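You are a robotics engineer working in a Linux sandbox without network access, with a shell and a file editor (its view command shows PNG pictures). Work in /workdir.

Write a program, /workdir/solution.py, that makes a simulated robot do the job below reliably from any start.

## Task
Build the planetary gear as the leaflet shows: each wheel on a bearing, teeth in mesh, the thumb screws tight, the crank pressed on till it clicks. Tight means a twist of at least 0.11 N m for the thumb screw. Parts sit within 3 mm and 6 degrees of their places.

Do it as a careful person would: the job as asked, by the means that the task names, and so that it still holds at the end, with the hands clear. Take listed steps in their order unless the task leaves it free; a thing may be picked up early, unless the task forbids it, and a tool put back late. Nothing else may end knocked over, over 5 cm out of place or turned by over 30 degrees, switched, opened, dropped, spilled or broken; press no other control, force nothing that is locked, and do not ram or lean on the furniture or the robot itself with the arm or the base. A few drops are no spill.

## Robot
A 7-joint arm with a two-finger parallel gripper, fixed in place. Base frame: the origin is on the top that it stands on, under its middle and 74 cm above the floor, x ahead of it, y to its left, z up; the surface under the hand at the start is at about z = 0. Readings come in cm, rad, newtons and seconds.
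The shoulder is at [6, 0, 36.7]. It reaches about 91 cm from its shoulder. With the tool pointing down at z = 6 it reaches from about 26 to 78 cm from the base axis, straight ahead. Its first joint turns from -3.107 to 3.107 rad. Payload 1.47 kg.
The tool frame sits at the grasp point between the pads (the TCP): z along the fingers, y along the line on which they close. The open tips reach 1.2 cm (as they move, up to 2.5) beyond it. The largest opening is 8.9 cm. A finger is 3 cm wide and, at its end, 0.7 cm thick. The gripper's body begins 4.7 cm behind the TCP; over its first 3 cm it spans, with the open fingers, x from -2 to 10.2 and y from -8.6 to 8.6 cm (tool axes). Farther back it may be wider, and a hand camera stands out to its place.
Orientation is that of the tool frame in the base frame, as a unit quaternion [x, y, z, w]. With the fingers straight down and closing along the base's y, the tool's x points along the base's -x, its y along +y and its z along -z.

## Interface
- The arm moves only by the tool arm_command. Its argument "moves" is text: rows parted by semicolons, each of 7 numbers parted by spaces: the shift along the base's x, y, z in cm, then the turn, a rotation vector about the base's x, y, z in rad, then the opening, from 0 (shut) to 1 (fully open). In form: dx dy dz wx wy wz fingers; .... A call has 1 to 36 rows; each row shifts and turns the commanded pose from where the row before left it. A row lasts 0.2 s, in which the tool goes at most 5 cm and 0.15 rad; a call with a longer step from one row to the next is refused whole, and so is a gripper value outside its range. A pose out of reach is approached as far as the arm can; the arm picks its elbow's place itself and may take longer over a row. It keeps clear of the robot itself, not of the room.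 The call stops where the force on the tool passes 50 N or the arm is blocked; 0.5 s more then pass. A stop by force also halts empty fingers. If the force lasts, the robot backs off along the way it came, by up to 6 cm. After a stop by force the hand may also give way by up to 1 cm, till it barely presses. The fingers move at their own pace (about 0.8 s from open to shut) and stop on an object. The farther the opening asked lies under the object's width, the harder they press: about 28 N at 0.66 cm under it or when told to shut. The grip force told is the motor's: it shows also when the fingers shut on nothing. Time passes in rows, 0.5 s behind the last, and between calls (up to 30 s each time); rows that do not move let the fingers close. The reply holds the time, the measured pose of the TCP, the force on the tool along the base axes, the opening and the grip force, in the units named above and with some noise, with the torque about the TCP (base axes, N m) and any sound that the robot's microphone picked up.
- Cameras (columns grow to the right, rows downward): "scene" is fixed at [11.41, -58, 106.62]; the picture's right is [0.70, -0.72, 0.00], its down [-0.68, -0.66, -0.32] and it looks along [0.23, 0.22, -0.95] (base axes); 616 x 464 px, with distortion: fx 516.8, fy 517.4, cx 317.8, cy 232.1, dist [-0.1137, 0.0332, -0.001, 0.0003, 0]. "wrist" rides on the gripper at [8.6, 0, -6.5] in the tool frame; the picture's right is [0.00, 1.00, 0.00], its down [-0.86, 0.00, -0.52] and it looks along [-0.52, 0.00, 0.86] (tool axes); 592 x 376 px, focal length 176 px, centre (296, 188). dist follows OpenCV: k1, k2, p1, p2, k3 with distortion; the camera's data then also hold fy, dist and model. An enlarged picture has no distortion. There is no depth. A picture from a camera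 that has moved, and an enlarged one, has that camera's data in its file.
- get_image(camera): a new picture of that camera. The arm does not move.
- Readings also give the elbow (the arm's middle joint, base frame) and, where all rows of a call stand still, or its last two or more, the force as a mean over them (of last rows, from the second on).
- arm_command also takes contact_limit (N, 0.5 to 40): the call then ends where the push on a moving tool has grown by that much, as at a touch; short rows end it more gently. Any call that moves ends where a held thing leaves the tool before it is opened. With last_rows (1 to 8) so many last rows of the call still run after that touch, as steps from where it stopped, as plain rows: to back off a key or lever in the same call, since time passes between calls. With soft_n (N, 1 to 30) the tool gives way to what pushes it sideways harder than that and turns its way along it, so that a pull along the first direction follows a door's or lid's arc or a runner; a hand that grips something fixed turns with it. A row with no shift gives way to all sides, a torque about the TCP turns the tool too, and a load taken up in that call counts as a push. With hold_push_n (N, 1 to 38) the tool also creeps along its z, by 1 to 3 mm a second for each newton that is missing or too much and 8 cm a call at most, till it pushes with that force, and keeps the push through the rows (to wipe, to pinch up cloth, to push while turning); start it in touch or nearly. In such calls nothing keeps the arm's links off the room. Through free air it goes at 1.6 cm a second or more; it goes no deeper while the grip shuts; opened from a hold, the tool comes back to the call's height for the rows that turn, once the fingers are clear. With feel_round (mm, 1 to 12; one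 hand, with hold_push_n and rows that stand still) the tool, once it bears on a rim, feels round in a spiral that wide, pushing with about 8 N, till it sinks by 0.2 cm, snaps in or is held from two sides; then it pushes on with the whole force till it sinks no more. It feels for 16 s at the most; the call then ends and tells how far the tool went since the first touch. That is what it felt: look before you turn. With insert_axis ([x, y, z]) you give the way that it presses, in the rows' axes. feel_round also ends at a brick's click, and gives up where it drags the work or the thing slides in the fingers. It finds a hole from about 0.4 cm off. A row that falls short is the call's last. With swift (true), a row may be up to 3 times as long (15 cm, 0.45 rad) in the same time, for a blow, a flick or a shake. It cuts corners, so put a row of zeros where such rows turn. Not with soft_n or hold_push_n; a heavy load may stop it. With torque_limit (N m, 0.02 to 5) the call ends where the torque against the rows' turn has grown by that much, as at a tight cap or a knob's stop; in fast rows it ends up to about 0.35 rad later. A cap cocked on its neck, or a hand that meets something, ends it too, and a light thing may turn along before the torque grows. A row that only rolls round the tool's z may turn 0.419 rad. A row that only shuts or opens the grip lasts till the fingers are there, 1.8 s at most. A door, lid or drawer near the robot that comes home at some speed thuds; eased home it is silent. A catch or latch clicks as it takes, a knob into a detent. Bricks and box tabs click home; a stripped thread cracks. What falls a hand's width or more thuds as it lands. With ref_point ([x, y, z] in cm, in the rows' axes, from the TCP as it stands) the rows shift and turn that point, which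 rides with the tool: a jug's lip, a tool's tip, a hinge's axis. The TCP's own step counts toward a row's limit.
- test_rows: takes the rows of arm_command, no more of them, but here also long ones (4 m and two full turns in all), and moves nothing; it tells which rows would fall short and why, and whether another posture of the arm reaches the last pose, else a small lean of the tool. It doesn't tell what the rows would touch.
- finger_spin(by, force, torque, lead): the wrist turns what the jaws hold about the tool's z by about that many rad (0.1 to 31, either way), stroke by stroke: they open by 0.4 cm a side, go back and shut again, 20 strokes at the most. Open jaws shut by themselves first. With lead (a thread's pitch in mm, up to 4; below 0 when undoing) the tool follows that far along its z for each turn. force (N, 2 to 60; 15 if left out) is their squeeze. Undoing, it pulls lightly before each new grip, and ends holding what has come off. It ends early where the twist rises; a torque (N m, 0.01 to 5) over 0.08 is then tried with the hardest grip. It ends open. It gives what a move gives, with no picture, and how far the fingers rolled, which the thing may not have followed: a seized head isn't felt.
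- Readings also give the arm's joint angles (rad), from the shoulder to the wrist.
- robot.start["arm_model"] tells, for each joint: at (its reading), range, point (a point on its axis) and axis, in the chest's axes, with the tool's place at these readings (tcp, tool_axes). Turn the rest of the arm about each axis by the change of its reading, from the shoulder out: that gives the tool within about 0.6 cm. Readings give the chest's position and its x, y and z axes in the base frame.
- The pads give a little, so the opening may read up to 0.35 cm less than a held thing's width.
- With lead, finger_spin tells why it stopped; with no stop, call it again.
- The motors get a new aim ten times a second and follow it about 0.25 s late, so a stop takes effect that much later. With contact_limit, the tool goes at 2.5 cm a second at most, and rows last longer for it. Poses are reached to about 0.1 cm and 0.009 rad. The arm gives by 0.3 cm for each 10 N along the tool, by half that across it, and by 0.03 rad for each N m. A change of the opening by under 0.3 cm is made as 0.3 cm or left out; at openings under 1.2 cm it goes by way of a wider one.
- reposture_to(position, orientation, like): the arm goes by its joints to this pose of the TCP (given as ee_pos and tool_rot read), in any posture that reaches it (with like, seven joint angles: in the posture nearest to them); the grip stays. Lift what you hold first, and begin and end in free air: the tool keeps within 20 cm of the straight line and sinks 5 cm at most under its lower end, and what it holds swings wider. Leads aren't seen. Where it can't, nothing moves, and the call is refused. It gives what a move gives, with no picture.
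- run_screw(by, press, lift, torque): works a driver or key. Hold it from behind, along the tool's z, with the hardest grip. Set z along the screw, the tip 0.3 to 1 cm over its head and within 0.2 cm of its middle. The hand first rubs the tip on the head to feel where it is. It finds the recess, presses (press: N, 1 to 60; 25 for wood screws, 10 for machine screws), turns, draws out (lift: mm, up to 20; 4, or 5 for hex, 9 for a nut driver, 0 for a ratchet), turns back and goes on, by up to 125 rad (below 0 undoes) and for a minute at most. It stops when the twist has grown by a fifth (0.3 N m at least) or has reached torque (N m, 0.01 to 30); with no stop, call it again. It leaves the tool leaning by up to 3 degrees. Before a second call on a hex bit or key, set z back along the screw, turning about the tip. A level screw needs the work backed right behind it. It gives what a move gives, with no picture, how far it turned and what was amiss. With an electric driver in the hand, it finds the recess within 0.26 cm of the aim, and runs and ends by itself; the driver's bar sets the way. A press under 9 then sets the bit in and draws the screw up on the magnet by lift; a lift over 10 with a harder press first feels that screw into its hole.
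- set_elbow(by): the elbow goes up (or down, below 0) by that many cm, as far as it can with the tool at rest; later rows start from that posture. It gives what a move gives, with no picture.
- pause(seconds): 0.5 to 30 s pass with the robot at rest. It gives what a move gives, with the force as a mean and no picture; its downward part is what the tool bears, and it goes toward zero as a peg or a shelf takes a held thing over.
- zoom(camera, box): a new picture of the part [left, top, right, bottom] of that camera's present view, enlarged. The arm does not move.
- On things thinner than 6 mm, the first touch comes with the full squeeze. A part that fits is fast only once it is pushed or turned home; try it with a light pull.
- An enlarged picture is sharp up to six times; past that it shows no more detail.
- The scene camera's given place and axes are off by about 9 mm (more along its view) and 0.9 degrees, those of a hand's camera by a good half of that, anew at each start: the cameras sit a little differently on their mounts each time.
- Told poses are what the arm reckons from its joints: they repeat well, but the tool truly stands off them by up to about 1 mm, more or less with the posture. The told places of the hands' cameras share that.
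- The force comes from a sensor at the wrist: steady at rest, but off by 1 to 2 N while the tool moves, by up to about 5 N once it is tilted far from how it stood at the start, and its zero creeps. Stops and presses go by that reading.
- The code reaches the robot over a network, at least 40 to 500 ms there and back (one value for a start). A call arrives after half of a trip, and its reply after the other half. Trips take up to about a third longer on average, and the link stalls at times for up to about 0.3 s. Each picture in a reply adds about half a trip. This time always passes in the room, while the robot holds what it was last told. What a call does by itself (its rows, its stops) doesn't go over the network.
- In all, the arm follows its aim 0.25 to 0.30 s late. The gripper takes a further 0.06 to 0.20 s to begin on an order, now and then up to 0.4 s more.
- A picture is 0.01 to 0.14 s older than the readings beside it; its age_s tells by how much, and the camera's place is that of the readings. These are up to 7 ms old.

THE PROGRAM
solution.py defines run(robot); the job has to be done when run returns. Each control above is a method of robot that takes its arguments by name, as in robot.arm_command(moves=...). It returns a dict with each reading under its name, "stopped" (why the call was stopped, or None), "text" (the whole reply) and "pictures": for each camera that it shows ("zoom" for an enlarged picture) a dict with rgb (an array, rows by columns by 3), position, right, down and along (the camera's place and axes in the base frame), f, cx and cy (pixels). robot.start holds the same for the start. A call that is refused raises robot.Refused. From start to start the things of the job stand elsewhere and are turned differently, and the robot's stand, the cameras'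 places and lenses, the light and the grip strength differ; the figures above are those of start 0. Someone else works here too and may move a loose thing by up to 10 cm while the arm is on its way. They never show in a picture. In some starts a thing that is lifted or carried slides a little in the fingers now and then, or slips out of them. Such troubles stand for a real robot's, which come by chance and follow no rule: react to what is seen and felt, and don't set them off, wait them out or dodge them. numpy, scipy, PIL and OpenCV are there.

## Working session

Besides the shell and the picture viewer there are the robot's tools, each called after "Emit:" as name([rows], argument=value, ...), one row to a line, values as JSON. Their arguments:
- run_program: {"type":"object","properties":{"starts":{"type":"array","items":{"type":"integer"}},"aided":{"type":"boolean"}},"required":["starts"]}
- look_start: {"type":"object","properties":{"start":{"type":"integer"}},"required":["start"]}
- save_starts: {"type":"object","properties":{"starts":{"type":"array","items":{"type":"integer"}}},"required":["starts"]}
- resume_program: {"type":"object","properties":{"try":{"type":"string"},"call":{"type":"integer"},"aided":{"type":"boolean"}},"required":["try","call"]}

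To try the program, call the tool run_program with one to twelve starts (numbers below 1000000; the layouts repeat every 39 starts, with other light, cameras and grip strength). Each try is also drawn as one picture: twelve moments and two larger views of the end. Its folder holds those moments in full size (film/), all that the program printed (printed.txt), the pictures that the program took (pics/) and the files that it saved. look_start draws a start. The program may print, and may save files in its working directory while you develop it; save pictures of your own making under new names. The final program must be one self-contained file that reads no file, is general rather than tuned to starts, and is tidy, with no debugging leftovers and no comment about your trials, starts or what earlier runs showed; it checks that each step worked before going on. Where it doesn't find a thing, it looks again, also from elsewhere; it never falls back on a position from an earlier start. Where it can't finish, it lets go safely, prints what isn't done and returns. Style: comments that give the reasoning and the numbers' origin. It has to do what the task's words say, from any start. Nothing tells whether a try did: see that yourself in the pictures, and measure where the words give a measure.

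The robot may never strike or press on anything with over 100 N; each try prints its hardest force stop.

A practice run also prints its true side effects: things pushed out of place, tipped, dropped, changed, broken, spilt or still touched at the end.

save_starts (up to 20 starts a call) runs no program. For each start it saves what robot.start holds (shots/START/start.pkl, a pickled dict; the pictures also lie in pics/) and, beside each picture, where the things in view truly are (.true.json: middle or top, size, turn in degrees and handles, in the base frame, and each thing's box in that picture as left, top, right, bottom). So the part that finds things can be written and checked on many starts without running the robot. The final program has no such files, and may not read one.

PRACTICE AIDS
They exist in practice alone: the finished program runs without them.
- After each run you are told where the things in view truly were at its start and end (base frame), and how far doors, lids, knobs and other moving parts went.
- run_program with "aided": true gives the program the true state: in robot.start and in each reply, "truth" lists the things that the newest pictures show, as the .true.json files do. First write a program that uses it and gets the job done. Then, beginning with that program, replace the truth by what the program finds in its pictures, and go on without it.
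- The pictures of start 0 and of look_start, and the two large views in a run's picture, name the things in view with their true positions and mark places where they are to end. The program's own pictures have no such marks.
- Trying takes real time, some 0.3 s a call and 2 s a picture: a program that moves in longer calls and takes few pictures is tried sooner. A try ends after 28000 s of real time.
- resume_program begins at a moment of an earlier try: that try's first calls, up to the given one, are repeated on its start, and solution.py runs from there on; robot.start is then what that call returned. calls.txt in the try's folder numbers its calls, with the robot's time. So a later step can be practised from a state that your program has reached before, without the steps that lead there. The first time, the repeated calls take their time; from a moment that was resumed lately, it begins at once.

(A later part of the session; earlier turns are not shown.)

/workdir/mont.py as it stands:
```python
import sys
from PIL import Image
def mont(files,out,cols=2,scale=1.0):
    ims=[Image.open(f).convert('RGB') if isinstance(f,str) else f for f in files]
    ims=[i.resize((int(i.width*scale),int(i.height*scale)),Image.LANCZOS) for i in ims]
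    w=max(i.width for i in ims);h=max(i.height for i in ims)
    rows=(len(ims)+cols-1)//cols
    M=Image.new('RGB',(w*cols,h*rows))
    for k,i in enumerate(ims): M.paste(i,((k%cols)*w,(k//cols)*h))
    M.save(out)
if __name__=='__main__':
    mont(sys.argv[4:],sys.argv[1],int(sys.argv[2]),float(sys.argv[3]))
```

View /workdir/v/a.png

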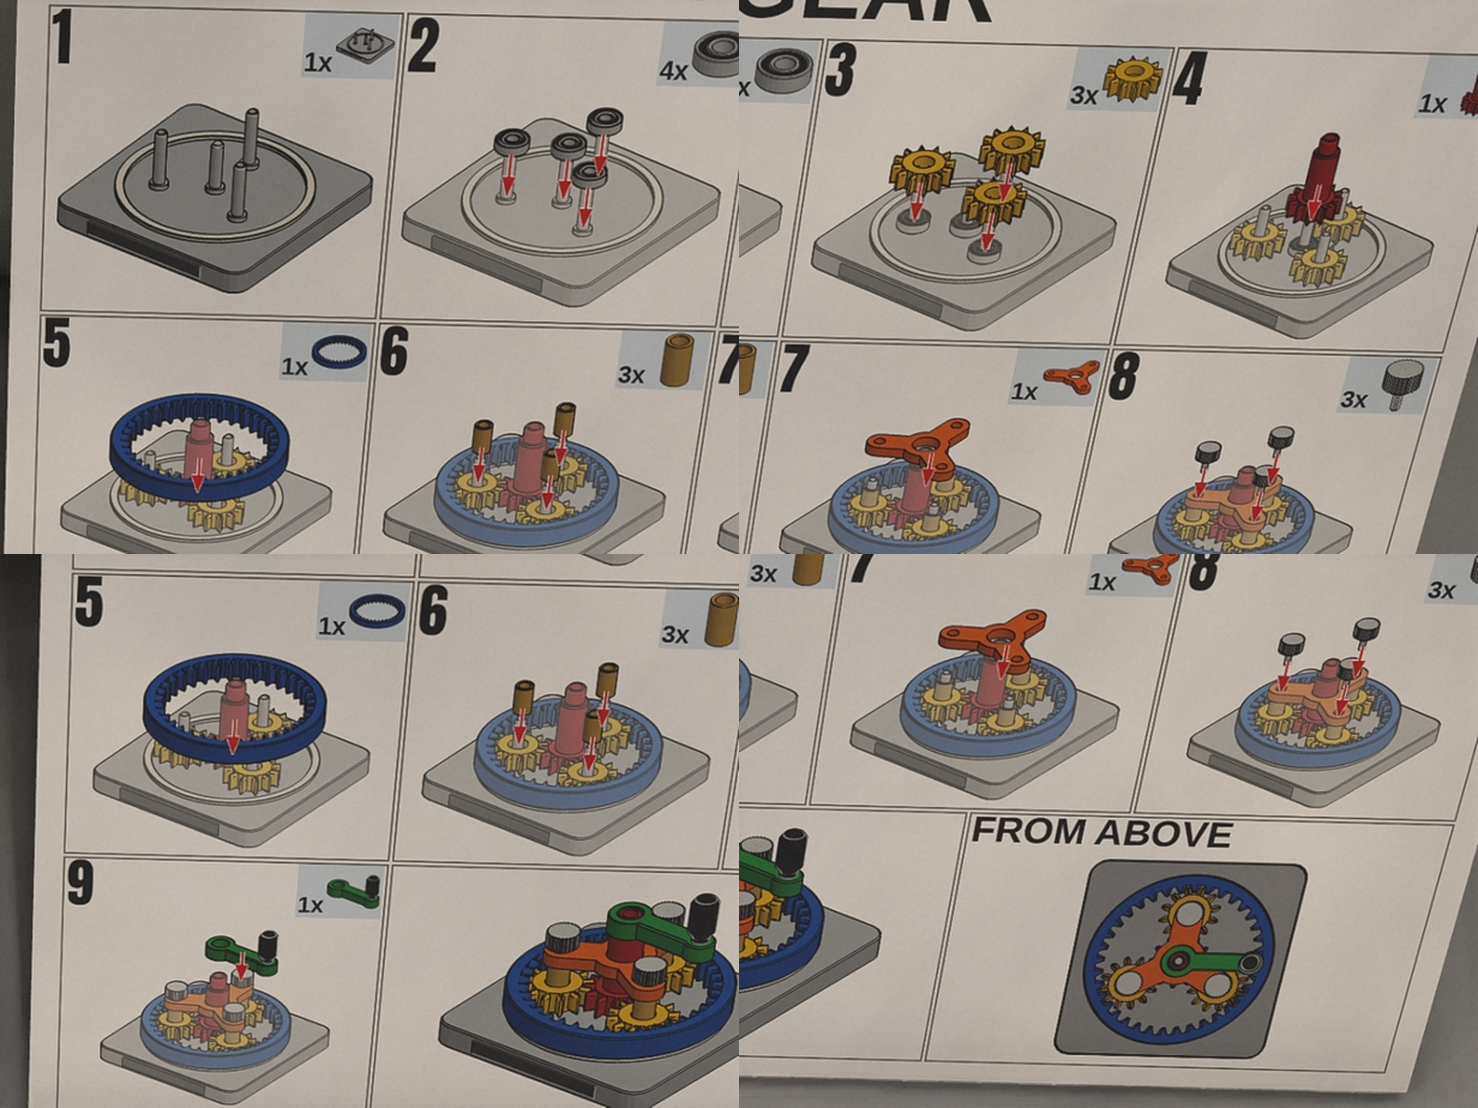

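View /workdir/v/b.png

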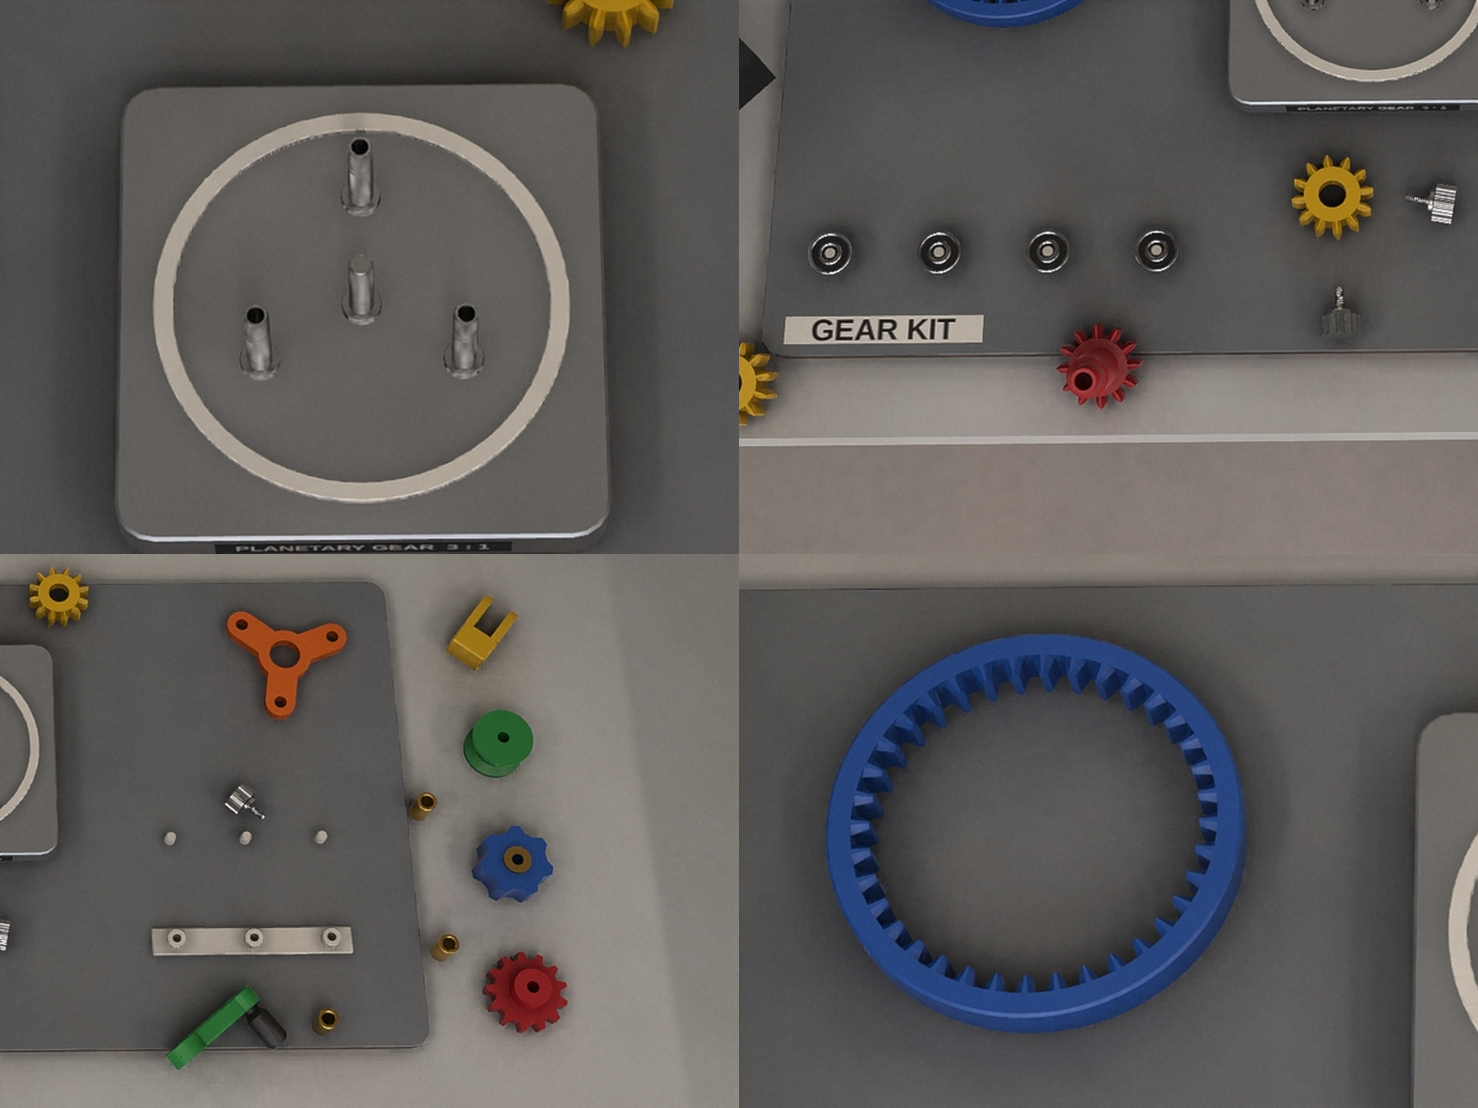

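```bash
cd /workdir; python3 - <<'EOF'
import json,glob
for s in range(20):
    t=json.load(open(f'shots/{s}/pics/000_scene.true.json'))['things']
    w=json.load(open(f'shots/{s}/pics/000_wrist.true.json'))['things']
    c=json.load(open(f'shots/{s}/pics/000_scene.json'))
    print(s,len(t),c['position'],c['along'],c['f'])
    d={}
    for x in t: d.setdefault(x['name'],[]).append(x)
    for k,v in d.items():
        print('   ',k,v[0]['size'],' '.join(f"({x['centre'][0]:.0f},{x['centre'][1]:.0f},{x['centre'][2]:.1f})t{x['tilt']}" for x in v))
EOF
python3 mont.py v/a.png 3 1.0 shots/{1,2,3,4,5,6,7,8,9}/pics/000_scene.png
```

```text
0 16 [11.41, -58.0, 106.62] [0.2267, 0.2209, -0.9486] 516.8
    skate bearing [2.2, 2.2, 0.7] (10,-20,1.8)t0 (14,-24,1.8)t0 (18,-28,1.8)t0 (21,-32,1.8)t0
    planet gear [4.2, 4.2, 1.4] (2,-21,1.1)t12 (30,-36,1.5)t0 (54,-26,1.5)t0
    brass spacer [1.3, 1.3, 2.2] (44,-59,1.9)t0 (53,-61,1.1)t0 (60,-54,1.1)t0
    sun gear [4.2, 4.2, 6.6] (15,-34,3.8)t18
    ring gear [13.1, 13.1, 1.6] (29,-12,1.6)t0
    carrier bridge [8.2, 7.4, 0.8] (62,-41,1.2)t0
    thumb screw [1.9, 1.9, 2.5] (33,-40,1.7)t90 (26,-40,1.7)t90 (51,-46,1.7)t90
1 16 [34.93, -65.6, 107.16] [0.0815, 0.2659, -0.9606] 509.8
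    skate bearing [2.2, 2.2, 0.7] (10,-20,1.8)t0 (14,-24,1.8)t0 (18,-28,1.8)t0 (21,-32,1.8)t0
    planet gear [4.2, 4.2, 1.4] (3,-21,1.2)t15 (24,-24,1.5)t0 (36,-43,1.5)t0
    brass spacer [1.3, 1.3, 2.2] (58,-57,0.6)t90 (31,-39,1.9)t0 (60,-29,1.1)t0
    sun gear [4.2, 4.2, 6.6] (23,-38,4.1)t0
    ring gear [13.1, 13.1, 1.6] (29,-12,1.6)t0
    carrier bridge [8.2, 7.4, 0.8] (50,-43,1.2)t0
    thumb screw [1.9, 1.9, 2.5] (53,-28,1.7)t90 (26,-43,1.7)t90 (64,-36,1.7)t90
2 16 [17.44, -73.86, 106.21] [0.1395, 0.2348, -0.962] 490.4
    skate bearing [2.2, 2.2, 0.7] (3,-27,1.8)t0 (7,-31,1.8)t0 (10,-35,1.8)t0 (14,-39,1.8)t0
    planet gear [4.2, 4.2, 1.4] (8,-23,1.5)t0 (11,-44,1.1)t13 (17,-29,1.5)t0
    brass spacer [1.3, 1.3, 2.2] (42,-31,1.9)t0 (55,-48,1.9)t0 (48,-66,1.1)t0
    sun gear [4.2, 4.2, 6.6] (-5,-29,3.7)t15
    ring gear [13.1, 13.1, 1.6] (22,-19,1.6)t0
    carrier bridge [8.2, 7.4, 0.8] (51,-39,1.2)t0
    thumb screw [1.9, 1.9, 2.5] (45,-67,1.7)t90 (51,-62,1.0)t93 (45,-59,1.7)t90
3 16 [105.51, -51.79, 93.4] [-0.4562, 0.3585, -0.8144] 467.4
    skate bearing [2.2, 2.2, 0.7] (21,-22,1.8)t0 (26,-22,1.8)t0 (32,-22,1.8)t0 (38,-22,1.8)t0
    planet gear [4.2, 4.2, 1.4] (22,-15,1.5)t0 (33,-29,1.2)t14 (47,4,1.5)t0
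    brass spacer [1.3, 1.3, 2.2] (67,-23,1.9)t0 (75,-10,1.9)t0 (74,-28,1.1)t0
    sun gear [4.2, 4.2, 6.6] (49,-21,4.1)t0
    ring gear [13.1, 13.1, 1.6] (29,-3,1.6)t0
    carrier bridge [8.2, 7.4, 0.8] (67,-3,1.2)t0
    thumb screw [1.9, 1.9, 2.5] (69,-11,1.7)t90 (71,4,1.7)t90 (59,1,1.7)t90
4 16 [13.72, -70.59, 106.21] [0.1043, 0.22, -0.9699] 490.1
    skate bearing [2.2, 2.2, 0.7] (3,-27,1.8)t0 (7,-31,1.8)t0 (10,-35,1.8)t0 (14,-39,1.8)t0
    planet gear [4.2, 4.2, 1.4] (11,-28,1.5)t0 (21,-54,1.2)t15 (18,-33,1.5)t0
    brass spacer [1.3, 1.3, 2.2] (57,-44,1.9)t0 (37,-26,1.9)t0 (25,-58,0.6)t90
    sun gear [4.2, 4.2, 6.6] (14,-48,3.8)t20
    ring gear [13.1, 13.1, 1.6] (22,-19,1.6)t0
    carrier bridge [8.2, 7.4, 0.8] (52,-50,1.2)t0
    thumb screw [1.9, 1.9, 2.5] (29,-59,1.7)t90 (37,-54,1.7)t90 (30,-51,1.7)t90
5 16 [4.16, -66.25, 103.73] [0.2177, 0.2547, -0.9422] 535.1
    skate bearing [2.2, 2.2, 0.7] (3,-27,1.8)t0 (7,-31,1.8)t0 (10,-35,1.8)t0 (14,-39,1.8)t0
    planet gear [4.2, 4.2, 1.4] (11,-26,1.5)t0 (18,-22,1.5)t0 (26,-56,1.5)t0
    brass spacer [1.3, 1.3, 2.2] (23,-25,1.9)t0 (35,-62,1.9)t0 (44,-50,1.9)t0
    sun gear [4.2, 4.2, 6.6] (18,-46,4.1)t0
    ring gear [13.1, 13.1, 1.6] (29,-16,1.6)t0
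    carrier bridge [8.2, 7.4, 0.8] (56,-44,1.2)t0
    thumb screw [1.9, 1.9, 2.5] (6,-40,0.9)t90 (51,-54,1.7)t90 (55,-55,1.7)t90
6 16 [57.45, -43.47, 102.75] [-0.1082, 0.3576, -0.9276] 473.4
    skate bearing [2.2, 2.2, 0.7] (21,-17,1.8)t0 (26,-17,1.8)t0 (32,-17,1.8)t0 (38,-17,1.8)t0
    planet gear [4.2, 4.2, 1.4] (31,-9,1.5)t0 (42,-16,1.5)t0 (60,-23,1.3)t17
    brass spacer [1.3, 1.3, 2.2] (66,-11,1.9)t0 (37,-21,1.9)t0 (64,13,0.6)t90
    sun gear [4.2, 4.2, 6.6] (78,-15,4.1)t0
    ring gear [13.1, 13.1, 1.6] (29,2,1.6)t0
    carrier bridge [8.2, 7.4, 0.8] (67,2,1.2)t0
    thumb screw [1.9, 1.9, 2.5] (60,8,1.7)t90 (68,-19,1.7)t90 (74,8,1.7)t90
7 16 [-7.46, -44.97, 83.34] [0.5284, 0.3325, -0.7812] 519.4
    skate bearing [2.2, 2.2, 0.7] (21,-17,1.8)t0 (26,-17,1.8)t0 (32,-17,1.8)t0 (38,-17,1.8)t0
    planet gear [4.2, 4.2, 1.4] (22,-10,1.5)t0 (28,-12,1.5)t0 (17,-23,1.2)t14
    brass spacer [1.3, 1.3, 2.2] (68,-4,1.9)t0 (47,9,1.9)t0 (55,8,1.9)t0
    sun gear [4.2, 4.2, 6.6] (46,-14,4.1)t0
    ring gear [13.1, 13.1, 1.6] (29,2,1.6)t0
    carrier bridge [8.2, 7.4, 0.8] (67,5,1.2)t0
    thumb screw [1.9, 1.9, 2.5] (57,-22,1.0)t93 (59,-0,1.7)t90 (76,2,1.7)t90
8 16 [48.83, -31.19, 106.42] [-0.024, 0.1718, -0.9848] 538.7
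    skate bearing [2.2, 2.2, 0.7] (16,-17,1.8)t0 (22,-17,1.8)t0 (27,-17,1.8)t0 (32,-17,1.8)t0
    planet gear [4.2, 4.2, 1.4] (44,-23,1.2)t16 (26,-11,1.5)t0 (39,-15,1.5)t0
    brass spacer [1.3, 1.3, 2.2] (70,8,1.9)t0 (58,-13,1.9)t0 (65,-6,1.9)t0
    sun gear [4.2, 4.2, 6.6] (30,-24,3.7)t16
    ring gear [13.1, 13.1, 1.6] (24,2,1.6)t0
    carrier bridge [8.2, 7.4, 0.8] (72,-10,1.2)t0
    thumb screw [1.9, 1.9, 2.5] (47,10,1.7)t90 (64,-22,1.0)t93 (57,-17,1.7)t90
9 16 [113.81, -28.62, 87.18] [-0.6192, 0.1674, -0.7672] 504.3
    skate bearing [2.2, 2.2, 0.7] (21,-22,1.8)t0 (26,-22,1.8)t0 (32,-22,1.8)t0 (38,-22,1.8)t0
    planet gear [4.2, 4.2, 1.4] (22,-15,1.5)t0 (49,5,1.5)t0 (31,-15,1.5)t0
    brass spacer [1.3, 1.3, 2.2] (59,-11,1.9)t0 (43,-27,1.9)t0 (79,-25,1.9)t0
    sun gear [4.2, 4.2, 6.6] (53,-23,4.1)t0
    ring gear [13.1, 13.1, 1.6] (29,-3,1.6)t0
    carrier bridge [8.2, 7.4, 0.8] (73,-1,1.2)t0
    thumb screw [1.9, 1.9, 2.5] (73,-24,1.7)t90 (81,-14,0.9)t90 (68,-16,1.7)t90
10 16 [49.64, -44.04, 107.43] [0.0165, 0.2834, -0.9588] 480.6
    skate bearing [2.2, 2.2, 0.7] (21,-22,1.8)t0 (26,-22,1.8)t0 (32,-22,1.8)t0 (38,-22,1.8)t0
    planet gear [4.2, 4.2, 1.4] (22,-15,1.5)t0 (31,-14,1.5)t0 (50,-27,1.5)t0
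    brass spacer [1.3, 1.3, 2.2] (71,-29,0.7)t90 (57,-19,1.9)t0 (74,-6,1.9)t0
    sun gear [4.2, 4.2, 6.6] (60,-27,4.1)t0
    ring gear [13.1, 13.1, 1.6] (29,-3,1.6)t0
    carrier bridge [8.2, 7.4, 0.8] (77,-16,1.2)t0
    thumb screw [1.9, 1.9, 2.5] (35,-26,1.7)t90 (64,-10,1.7)t90 (75,-29,0.9)t90
11 16 [-47.78, -63.39, 84.88] [0.719, 0.3678, -0.5897] 569.8
    skate bearing [2.2, 2.2, 0.7] (16,-17,1.8)t0 (22,-17,1.8)t0 (27,-17,1.8)t0 (32,-17,1.8)t0
    planet gear [4.2, 4.2, 1.4] (26,-22,1.4)t23 (24,-10,1.5)t0 (31,-10,1.5)t0
    brass spacer [1.3, 1.3, 2.2] (72,-18,1.9)t0 (52,9,1.9)t0 (43,-21,1.9)t0
    sun gear [4.2, 4.2, 6.6] (67,1,4.1)t0
    ring gear [13.1, 13.1, 1.6] (24,2,1.6)t0
    carrier bridge [8.2, 7.4, 0.8] (40,12,1.0)t11
    thumb screw [1.9, 1.9, 2.5] (70,-12,1.7)t90 (61,2,1.7)t90 (64,-23,0.9)t90
12 16 [34.14, 110.86, 87.04] [-0.1953, -0.5997, -0.776] 495.1
    skate bearing [2.2, 2.2, 0.7] (27,21,1.8)t0 (27,26,1.8)t0 (27,32,1.8)t0 (27,38,1.8)t0
    planet gear [4.2, 4.2, 1.4] (33,16,0.7)t0 (25,60,1.7)t5 (25,45,1.5)t0
    brass spacer [1.3, 1.3, 2.2] (23,68,1.9)t0 (32,47,1.9)t0 (27,78,1.9)t0
    sun gear [4.2, 4.2, 6.6] (31,72,4.1)t0
    ring gear [13.1, 13.1, 1.6] (8,29,1.6)t0
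    carrier bridge [8.2, 7.4, 0.8] (10,72,1.2)t0
    thumb screw [1.9, 1.9, 2.5] (18,36,1.7)t90 (23,54,1.7)t90 (2,54,1.7)t90
13 16 [-59.01, -53.13, 41.38] [0.945, 0.1396, -0.2959] 569.8
    skate bearing [2.2, 2.2, 0.7] (3,-27,1.8)t0 (7,-31,1.8)t0 (10,-35,1.8)t0 (14,-39,1.8)t0
    planet gear [4.2, 4.2, 1.4] (8,-23,1.5)t0 (13,-45,1.4)t20 (35,-60,1.7)t5
    brass spacer [1.3, 1.3, 2.2] (49,-55,1.9)t0 (43,-60,1.9)t0 (38,-48,1.9)t0
    sun gear [4.2, 4.2, 6.6] (21,-54,3.7)t17
    ring gear [13.1, 13.1, 1.6] (22,-19,1.6)t0
    carrier bridge [8.2, 7.4, 0.8] (53,-43,1.2)t0
    thumb screw [1.9, 1.9, 2.5] (40,-68,1.7)t90 (56,-50,1.7)t90 (30,-47,1.7)t90
14 16 [114.07, -33.95, 81.79] [-0.6239, 0.2099, -0.7528] 524.9
    skate bearing [2.2, 2.2, 0.7] (21,-22,1.8)t0 (26,-22,1.8)t0 (32,-22,1.8)t0 (38,-22,1.8)t0
    planet gear [4.2, 4.2, 1.4] (27,-15,1.5)t0 (38,-29,1.1)t13 (55,-22,1.5)t0
    brass spacer [1.3, 1.3, 2.2] (53,2,1.9)t0 (67,-12,1.9)t0 (59,-2,1.9)t0
    sun gear [4.2, 4.2, 6.6] (34,-15,4.1)t0
    ring gear [13.1, 13.1, 1.6] (29,-3,1.6)t0
    carrier bridge [8.2, 7.4, 0.8] (74,-4,1.2)t0
    thumb screw [1.9, 1.9, 2.5] (79,-20,1.7)t90 (60,6,1.7)t90 (62,-24,1.7)t90
15 16 [15.08, -59.77, 107.66] [0.1267, 0.1338, -0.9829] 526.8
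    skate bearing [2.2, 2.2, 0.7] (3,-27,1.8)t0 (7,-31,1.8)t0 (10,-35,1.8)t0 (14,-39,1.8)t0
    planet gear [4.2, 4.2, 1.4] (6,-40,1.2)t13 (19,-44,1.5)t0 (18,-31,1.5)t0
    brass spacer [1.3, 1.3, 2.2] (44,-62,1.9)t0 (30,-60,1.9)t0 (48,-36,1.9)t0
    sun gear [4.2, 4.2, 6.6] (24,-59,3.6)t12
    ring gear [13.1, 13.1, 1.6] (22,-19,1.6)t0
    carrier bridge [8.2, 7.4, 0.8] (53,-42,1.2)t0
    thumb screw [1.9, 1.9, 2.5] (34,-21,1.7)t90 (35,-69,0.9)t90 (55,-51,1.7)t90
16 16 [58.6, -28.8, 111.59] [-0.062, 0.198, -0.9782] 488.0
    skate bearing [2.2, 2.2, 0.7] (21,-12,1.8)t0 (26,-12,1.8)t0 (32,-12,1.8)t0 (38,-12,1.8)t0
    planet gear [4.2, 4.2, 1.4] (22,-5,1.5)t0 (38,-18,1.2)t15 (64,-19,1.2)t14
    brass spacer [1.3, 1.3, 2.2] (68,-13,1.9)t0 (55,-16,1.9)t0 (48,-19,1.1)t0
    sun gear [4.2, 4.2, 6.6] (50,15,4.1)t0
    ring gear [13.1, 13.1, 1.6] (29,7,1.6)t0
    carrier bridge [8.2, 7.4, 0.8] (62,14,1.2)t0
    thumb screw [1.9, 1.9, 2.5] (65,4,1.7)t90 (50,-8,1.7)t90 (72,-7,1.7)t90
17 16 [16.45, -58.61, 110.24] [0.1253, 0.1472, -0.9811] 504.9
    skate bearing [2.2, 2.2, 0.7] (3,-27,1.8)t0 (7,-31,1.8)t0 (10,-35,1.8)t0 (14,-39,1.8)t0
    planet gear [4.2, 4.2, 1.4] (18,-31,1.5)t0 (39,-22,1.2)t16 (47,-31,1.4)t21
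    brass spacer [1.3, 1.3, 2.2] (16,-49,0.6)t90 (43,-43,1.9)t0 (51,-58,1.9)t0
    sun gear [4.2, 4.2, 6.6] (18,-43,4.1)t0
    ring gear [13.1, 13.1, 1.6] (22,-19,1.6)t0
    carrier bridge [8.2, 7.4, 0.8] (53,-38,1.2)t11
    thumb screw [1.9, 1.9, 2.5] (47,-52,1.7)t90 (33,-51,1.7)t90 (54,-53,1.7)t90
18 16 [-41.58, -39.46, 76.16] [0.7262, -0.0225, -0.6871] 504.6
    skate bearing [2.2, 2.2, 0.7] (3,-27,1.8)t0 (7,-31,1.8)t0 (10,-35,1.8)t0 (14,-39,1.8)t0
    planet gear [4.2, 4.2, 1.4] (13,-26,1.5)t0 (39,-22,1.2)t16 (25,-59,1.1)t13
    brass spacer [1.3, 1.3, 2.2] (42,-27,1.9)t0 (38,-68,1.9)t0 (47,-52,1.9)t0
    sun gear [4.2, 4.2, 6.6] (23,-47,4.1)t0
    ring gear [13.1, 13.1, 1.6] (22,-19,1.6)t0
    carrier bridge [8.2, 7.4, 0.8] (55,-50,1.2)t0
    thumb screw [1.9, 1.9, 2.5] (48,-66,0.9)t90 (37,-65,1.7)t90 (36,-53,1.7)t90
19 16 [20.2, -52.49, 106.4] [0.1342, 0.1466, -0.98] 531.4
    skate bearing [2.2, 2.2, 0.7] (10,-20,1.8)t0 (14,-24,1.8)t0 (18,-28,1.8)t0 (21,-32,1.8)t0
    planet gear [4.2, 4.2, 1.4] (19,-20,1.5)t0 (15,-34,1.2)t16 (24,-26,1.5)t0
    brass spacer [1.3, 1.3, 2.2] (50,-18,0.6)t90 (34,-38,1.9)t0 (63,-47,1.9)t0
    sun gear [4.2, 4.2, 6.6] (40,-53,4.1)t0
    ring gear [13.1, 13.1, 1.6] (29,-12,1.6)t0
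    carrier bridge [8.2, 7.4, 0.8] (55,-42,1.2)t0
    thumb screw [1.9, 1.9, 2.5] (54,-57,1.7)t90 (59,-52,1.7)t90 (40,-43,1.7)t90
```

View /workdir/v/a.png

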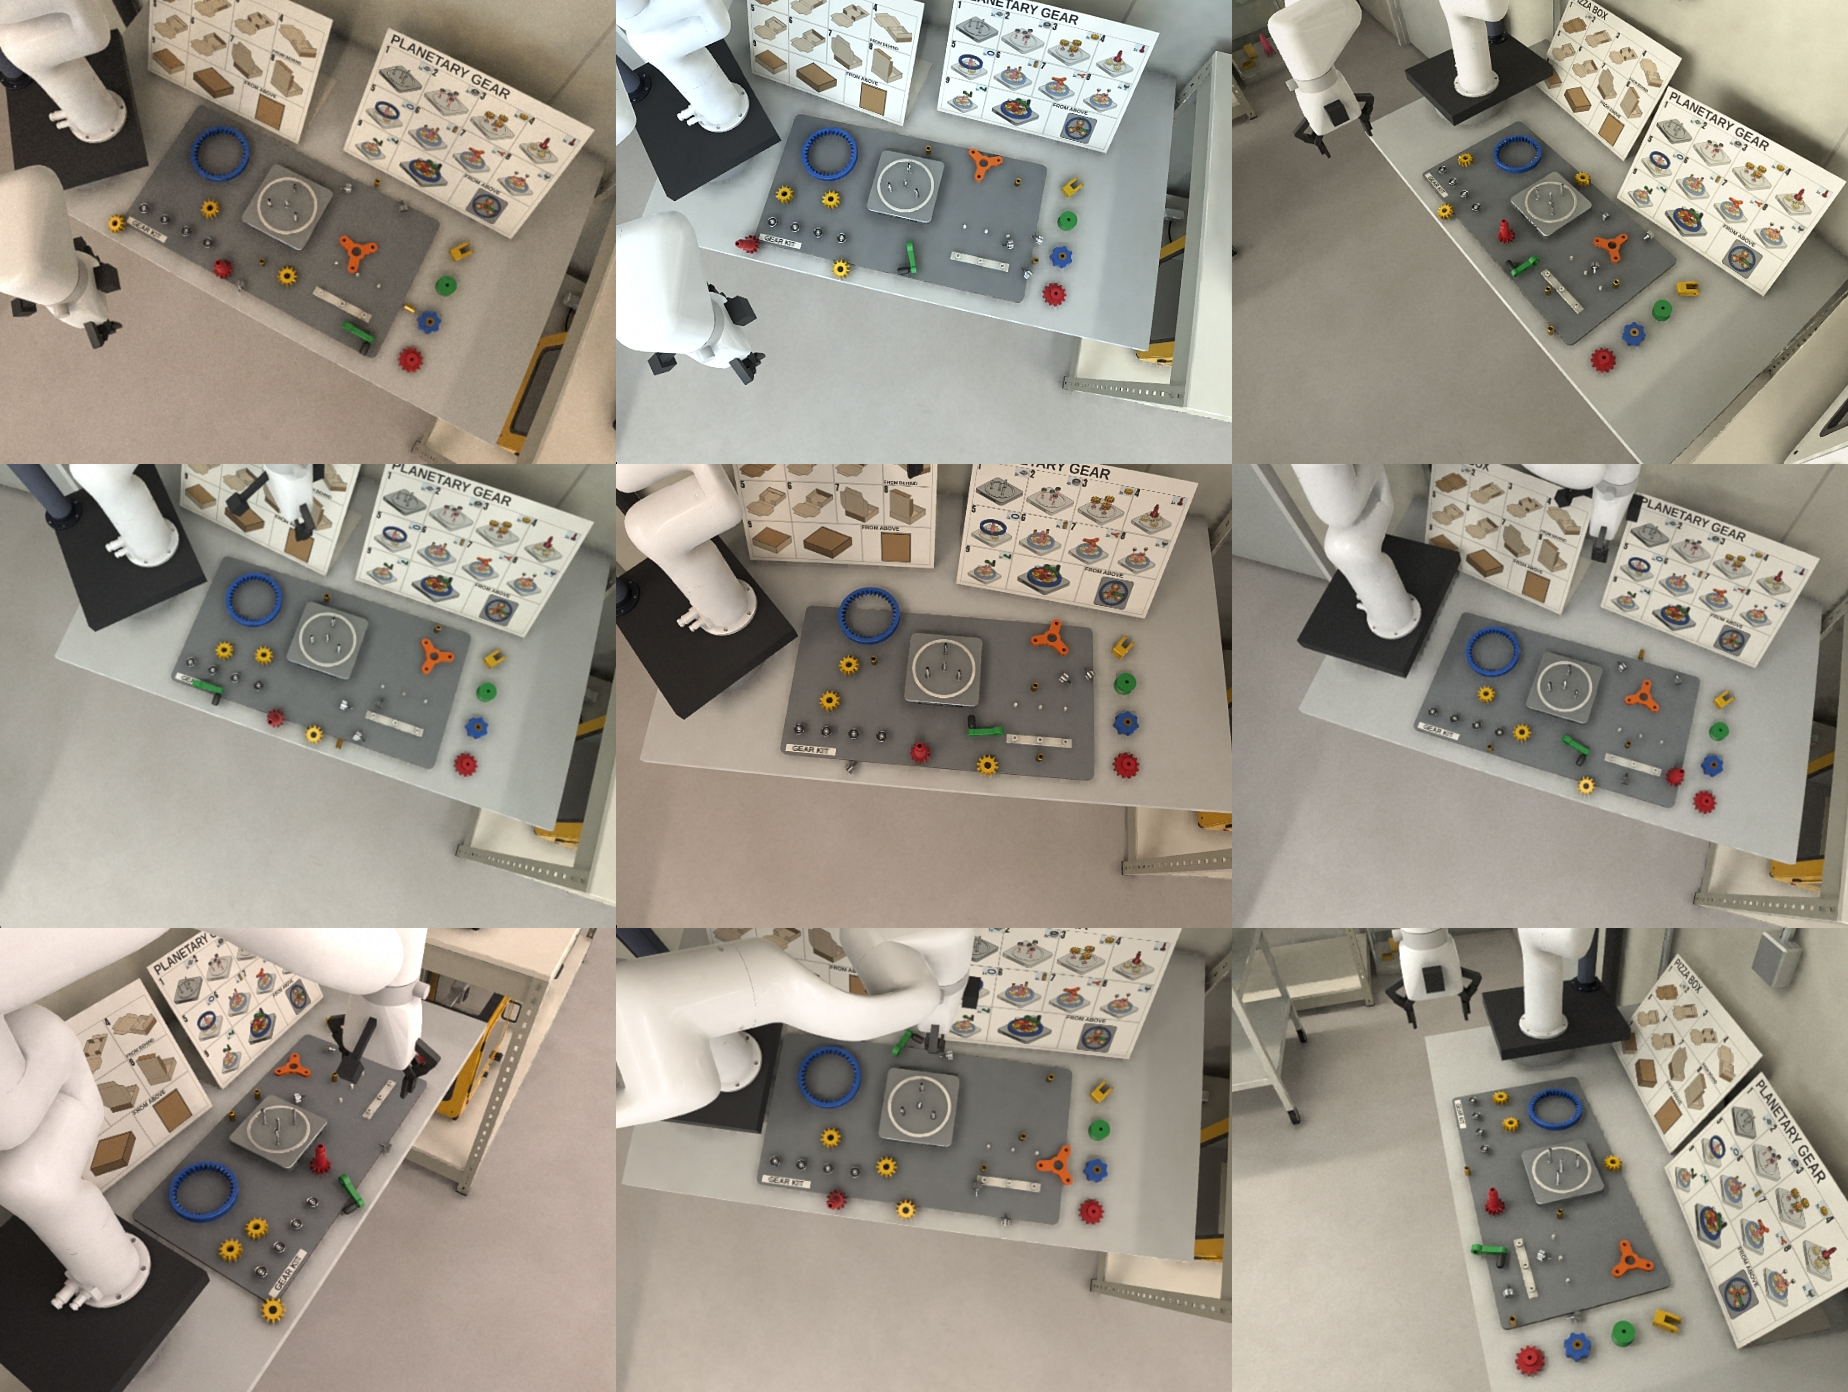

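```bash
cd /workdir; python3 mont.py v/a.png 3 1.0 shots/{10,11,12,13,14,15,16,17,18,19}/pics/000_scene.png; python3 - <<'EOF'
import pickle
for s in range(20):
    d=pickle.load(open(f'/workdir/shots/{s}/start.pkl','rb'))
    print(s,d['ee_pos'],d['tool_rot'],d['joint angles'],d['pictures']['wrist']['f'],d['pictures']['wrist']['rgb'].shape, d['opening'], [k for k in d['pictures']['wrist'] if k not in('rgb','position','right','down','along','f','cx','cy')])
EOF
```

```text
0 [45.13, -10.78, 28.03] [0.002, 1.0, 0.0, 0.001] [-1.827, -0.944, 1.283, 2.276, 0.918, 1.365, 2.161] 176.1 (376, 592, 3) 8.87 ['age_s']
1 [6.18, -43.44, 25.46] [0.002, 1.0, 0.001, 0.0] [-1.576, -0.021, 0.009, 2.286, 0.002, 0.878, 1.576] 176.1 (376, 592, 3) 8.88 ['age_s']
2 [-6.02, -52.93, 30.33] [0.0, 1.0, 0.0, 0.0] [-1.695, 0.262, -0.112, 1.782, 0.031, 1.1, 1.325] 176.1 (376, 592, 3) 8.88 ['age_s']
3 [23.16, -41.42, 26.5] [0.0, 1.0, 0.0, 0.0] [-1.157, 0.005, -0.023, 2.222, 0.0, 0.915, 1.963] 176.1 (376, 592, 3) 8.88 ['age_s']
4 [32.59, -20.6, 30.61] [0.0, 1.0, 0.001, 0.0] [-0.906, -0.445, 0.225, 2.52, 0.112, 1.061, 2.386] 176.1 (376, 592, 3) 8.88 ['age_s']
5 [45.7, -7.32, 29.75] [0.0, 1.0, 0.0, 0.0] [-1.726, -0.941, 1.239, 2.255, 0.887, 1.403, 2.253] 176.1 (376, 592, 3) 8.87 ['age_s']
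6 [49.24, 20.73, 28.69] [0.002, 1.0, 0.001, 0.0] [0.162, 0.077, 0.29, 2.073, -0.024, 0.995, -2.674] 176.1 (376, 592, 3) 8.88 ['age_s']
7 [46.82, -23.26, 29.23] [0.001, 1.0, 0.001, 0.0] [-1.11, 0.045, 0.599, 2.1, -0.03, 1.005, 2.646] 176.1 (376, 592, 3) 8.88 ['age_s']
8 [45.91, 5.69, 28.44] [0.0, 1.0, 0.0, -0.001] [1.506, -0.588, -1.23, 2.314, -0.616, 1.129, -2.512] 176.1 (376, 592, 3) 8.89 ['age_s']
9 [30.95, -26.69, 33.92] [-0.001, 1.0, 0.0, 0.0] [-0.906, -0.361, 0.079, 2.365, 0.03, 1.138, 2.295] 176.1 (376, 592, 3) 8.88 ['age_s']
10 [50.16, -17.77, 28.73] [0.0, 1.0, 0.0, 0.002] [-0.232, 0.061, -0.155, 2.089, 0.014, 0.99, 2.749] 176.1 (376, 592, 3) 8.88 ['age_s']
11 [45.55, -8.44, 34.32] [-0.001, 1.0, 0.0, 0.0] [-1.73, -0.885, 1.152, 2.171, 0.789, 1.473, 2.271] 176.1 (376, 592, 3) 8.89 ['age_s']
12 [43.14, 31.49, 31.43] [0.0, 1.0, 0.0, 0.0] [0.59, 0.07, 0.117, 1.997, -0.009, 1.075, -2.431] 176.1 (376, 592, 3) 8.9 ['age_s']
13 [13.39, -50.59, 27.73] [0.0, 1.0, -0.001, 0.0] [-1.353, 0.185, -0.077, 1.963, 0.017, 0.993, 1.703] 176.1 (376, 592, 3) 8.88 ['age_s']
14 [35.85, -21.37, 31.95] [0.0, 1.0, 0.0, 0.0] [-0.915, -0.349, 0.269, 2.402, 0.103, 1.08, 2.431] 176.1 (376, 592, 3) 8.88 ['age_s']
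15 [48.61, -17.27, 27.29] [0.001, 1.0, 0.0, 0.002] [-0.222, 0.028, -0.164, 2.171, 0.009, 0.939, 2.751] 176.1 (376, 592, 3) 8.88 ['age_s']
16 [41.7, -3.66, 33.45] [-0.001, 1.0, 0.0, 0.0] [1.196, -0.867, -1.011, 2.34, -0.714, 1.41, -2.613] 176.1 (376, 592, 3) 8.89 ['age_s']
17 [23.74, -27.87, 26.85] [0.0, 1.0, 0.001, -0.001] [-1.094, -0.403, 0.089, 2.611, 0.042, 0.935, 2.101] 176.1 (376, 592, 3) 8.89 ['age_s']
18 [35.54, -24.21, 27.45] [0.0, 1.0, 0.0, 0.0] [-0.798, -0.229, 0.108, 2.44, 0.03, 0.929, 2.431] 176.1 (376, 592, 3) 8.88 ['age_s']
19 [48.92, -21.48, 29.86] [0.0, 1.0, 0.0, 0.0] [-0.485, 0.063, 0.023, 2.053, -0.002, 1.026, 2.679] 176.1 (376, 592, 3) 8.87 ['age_s']
```

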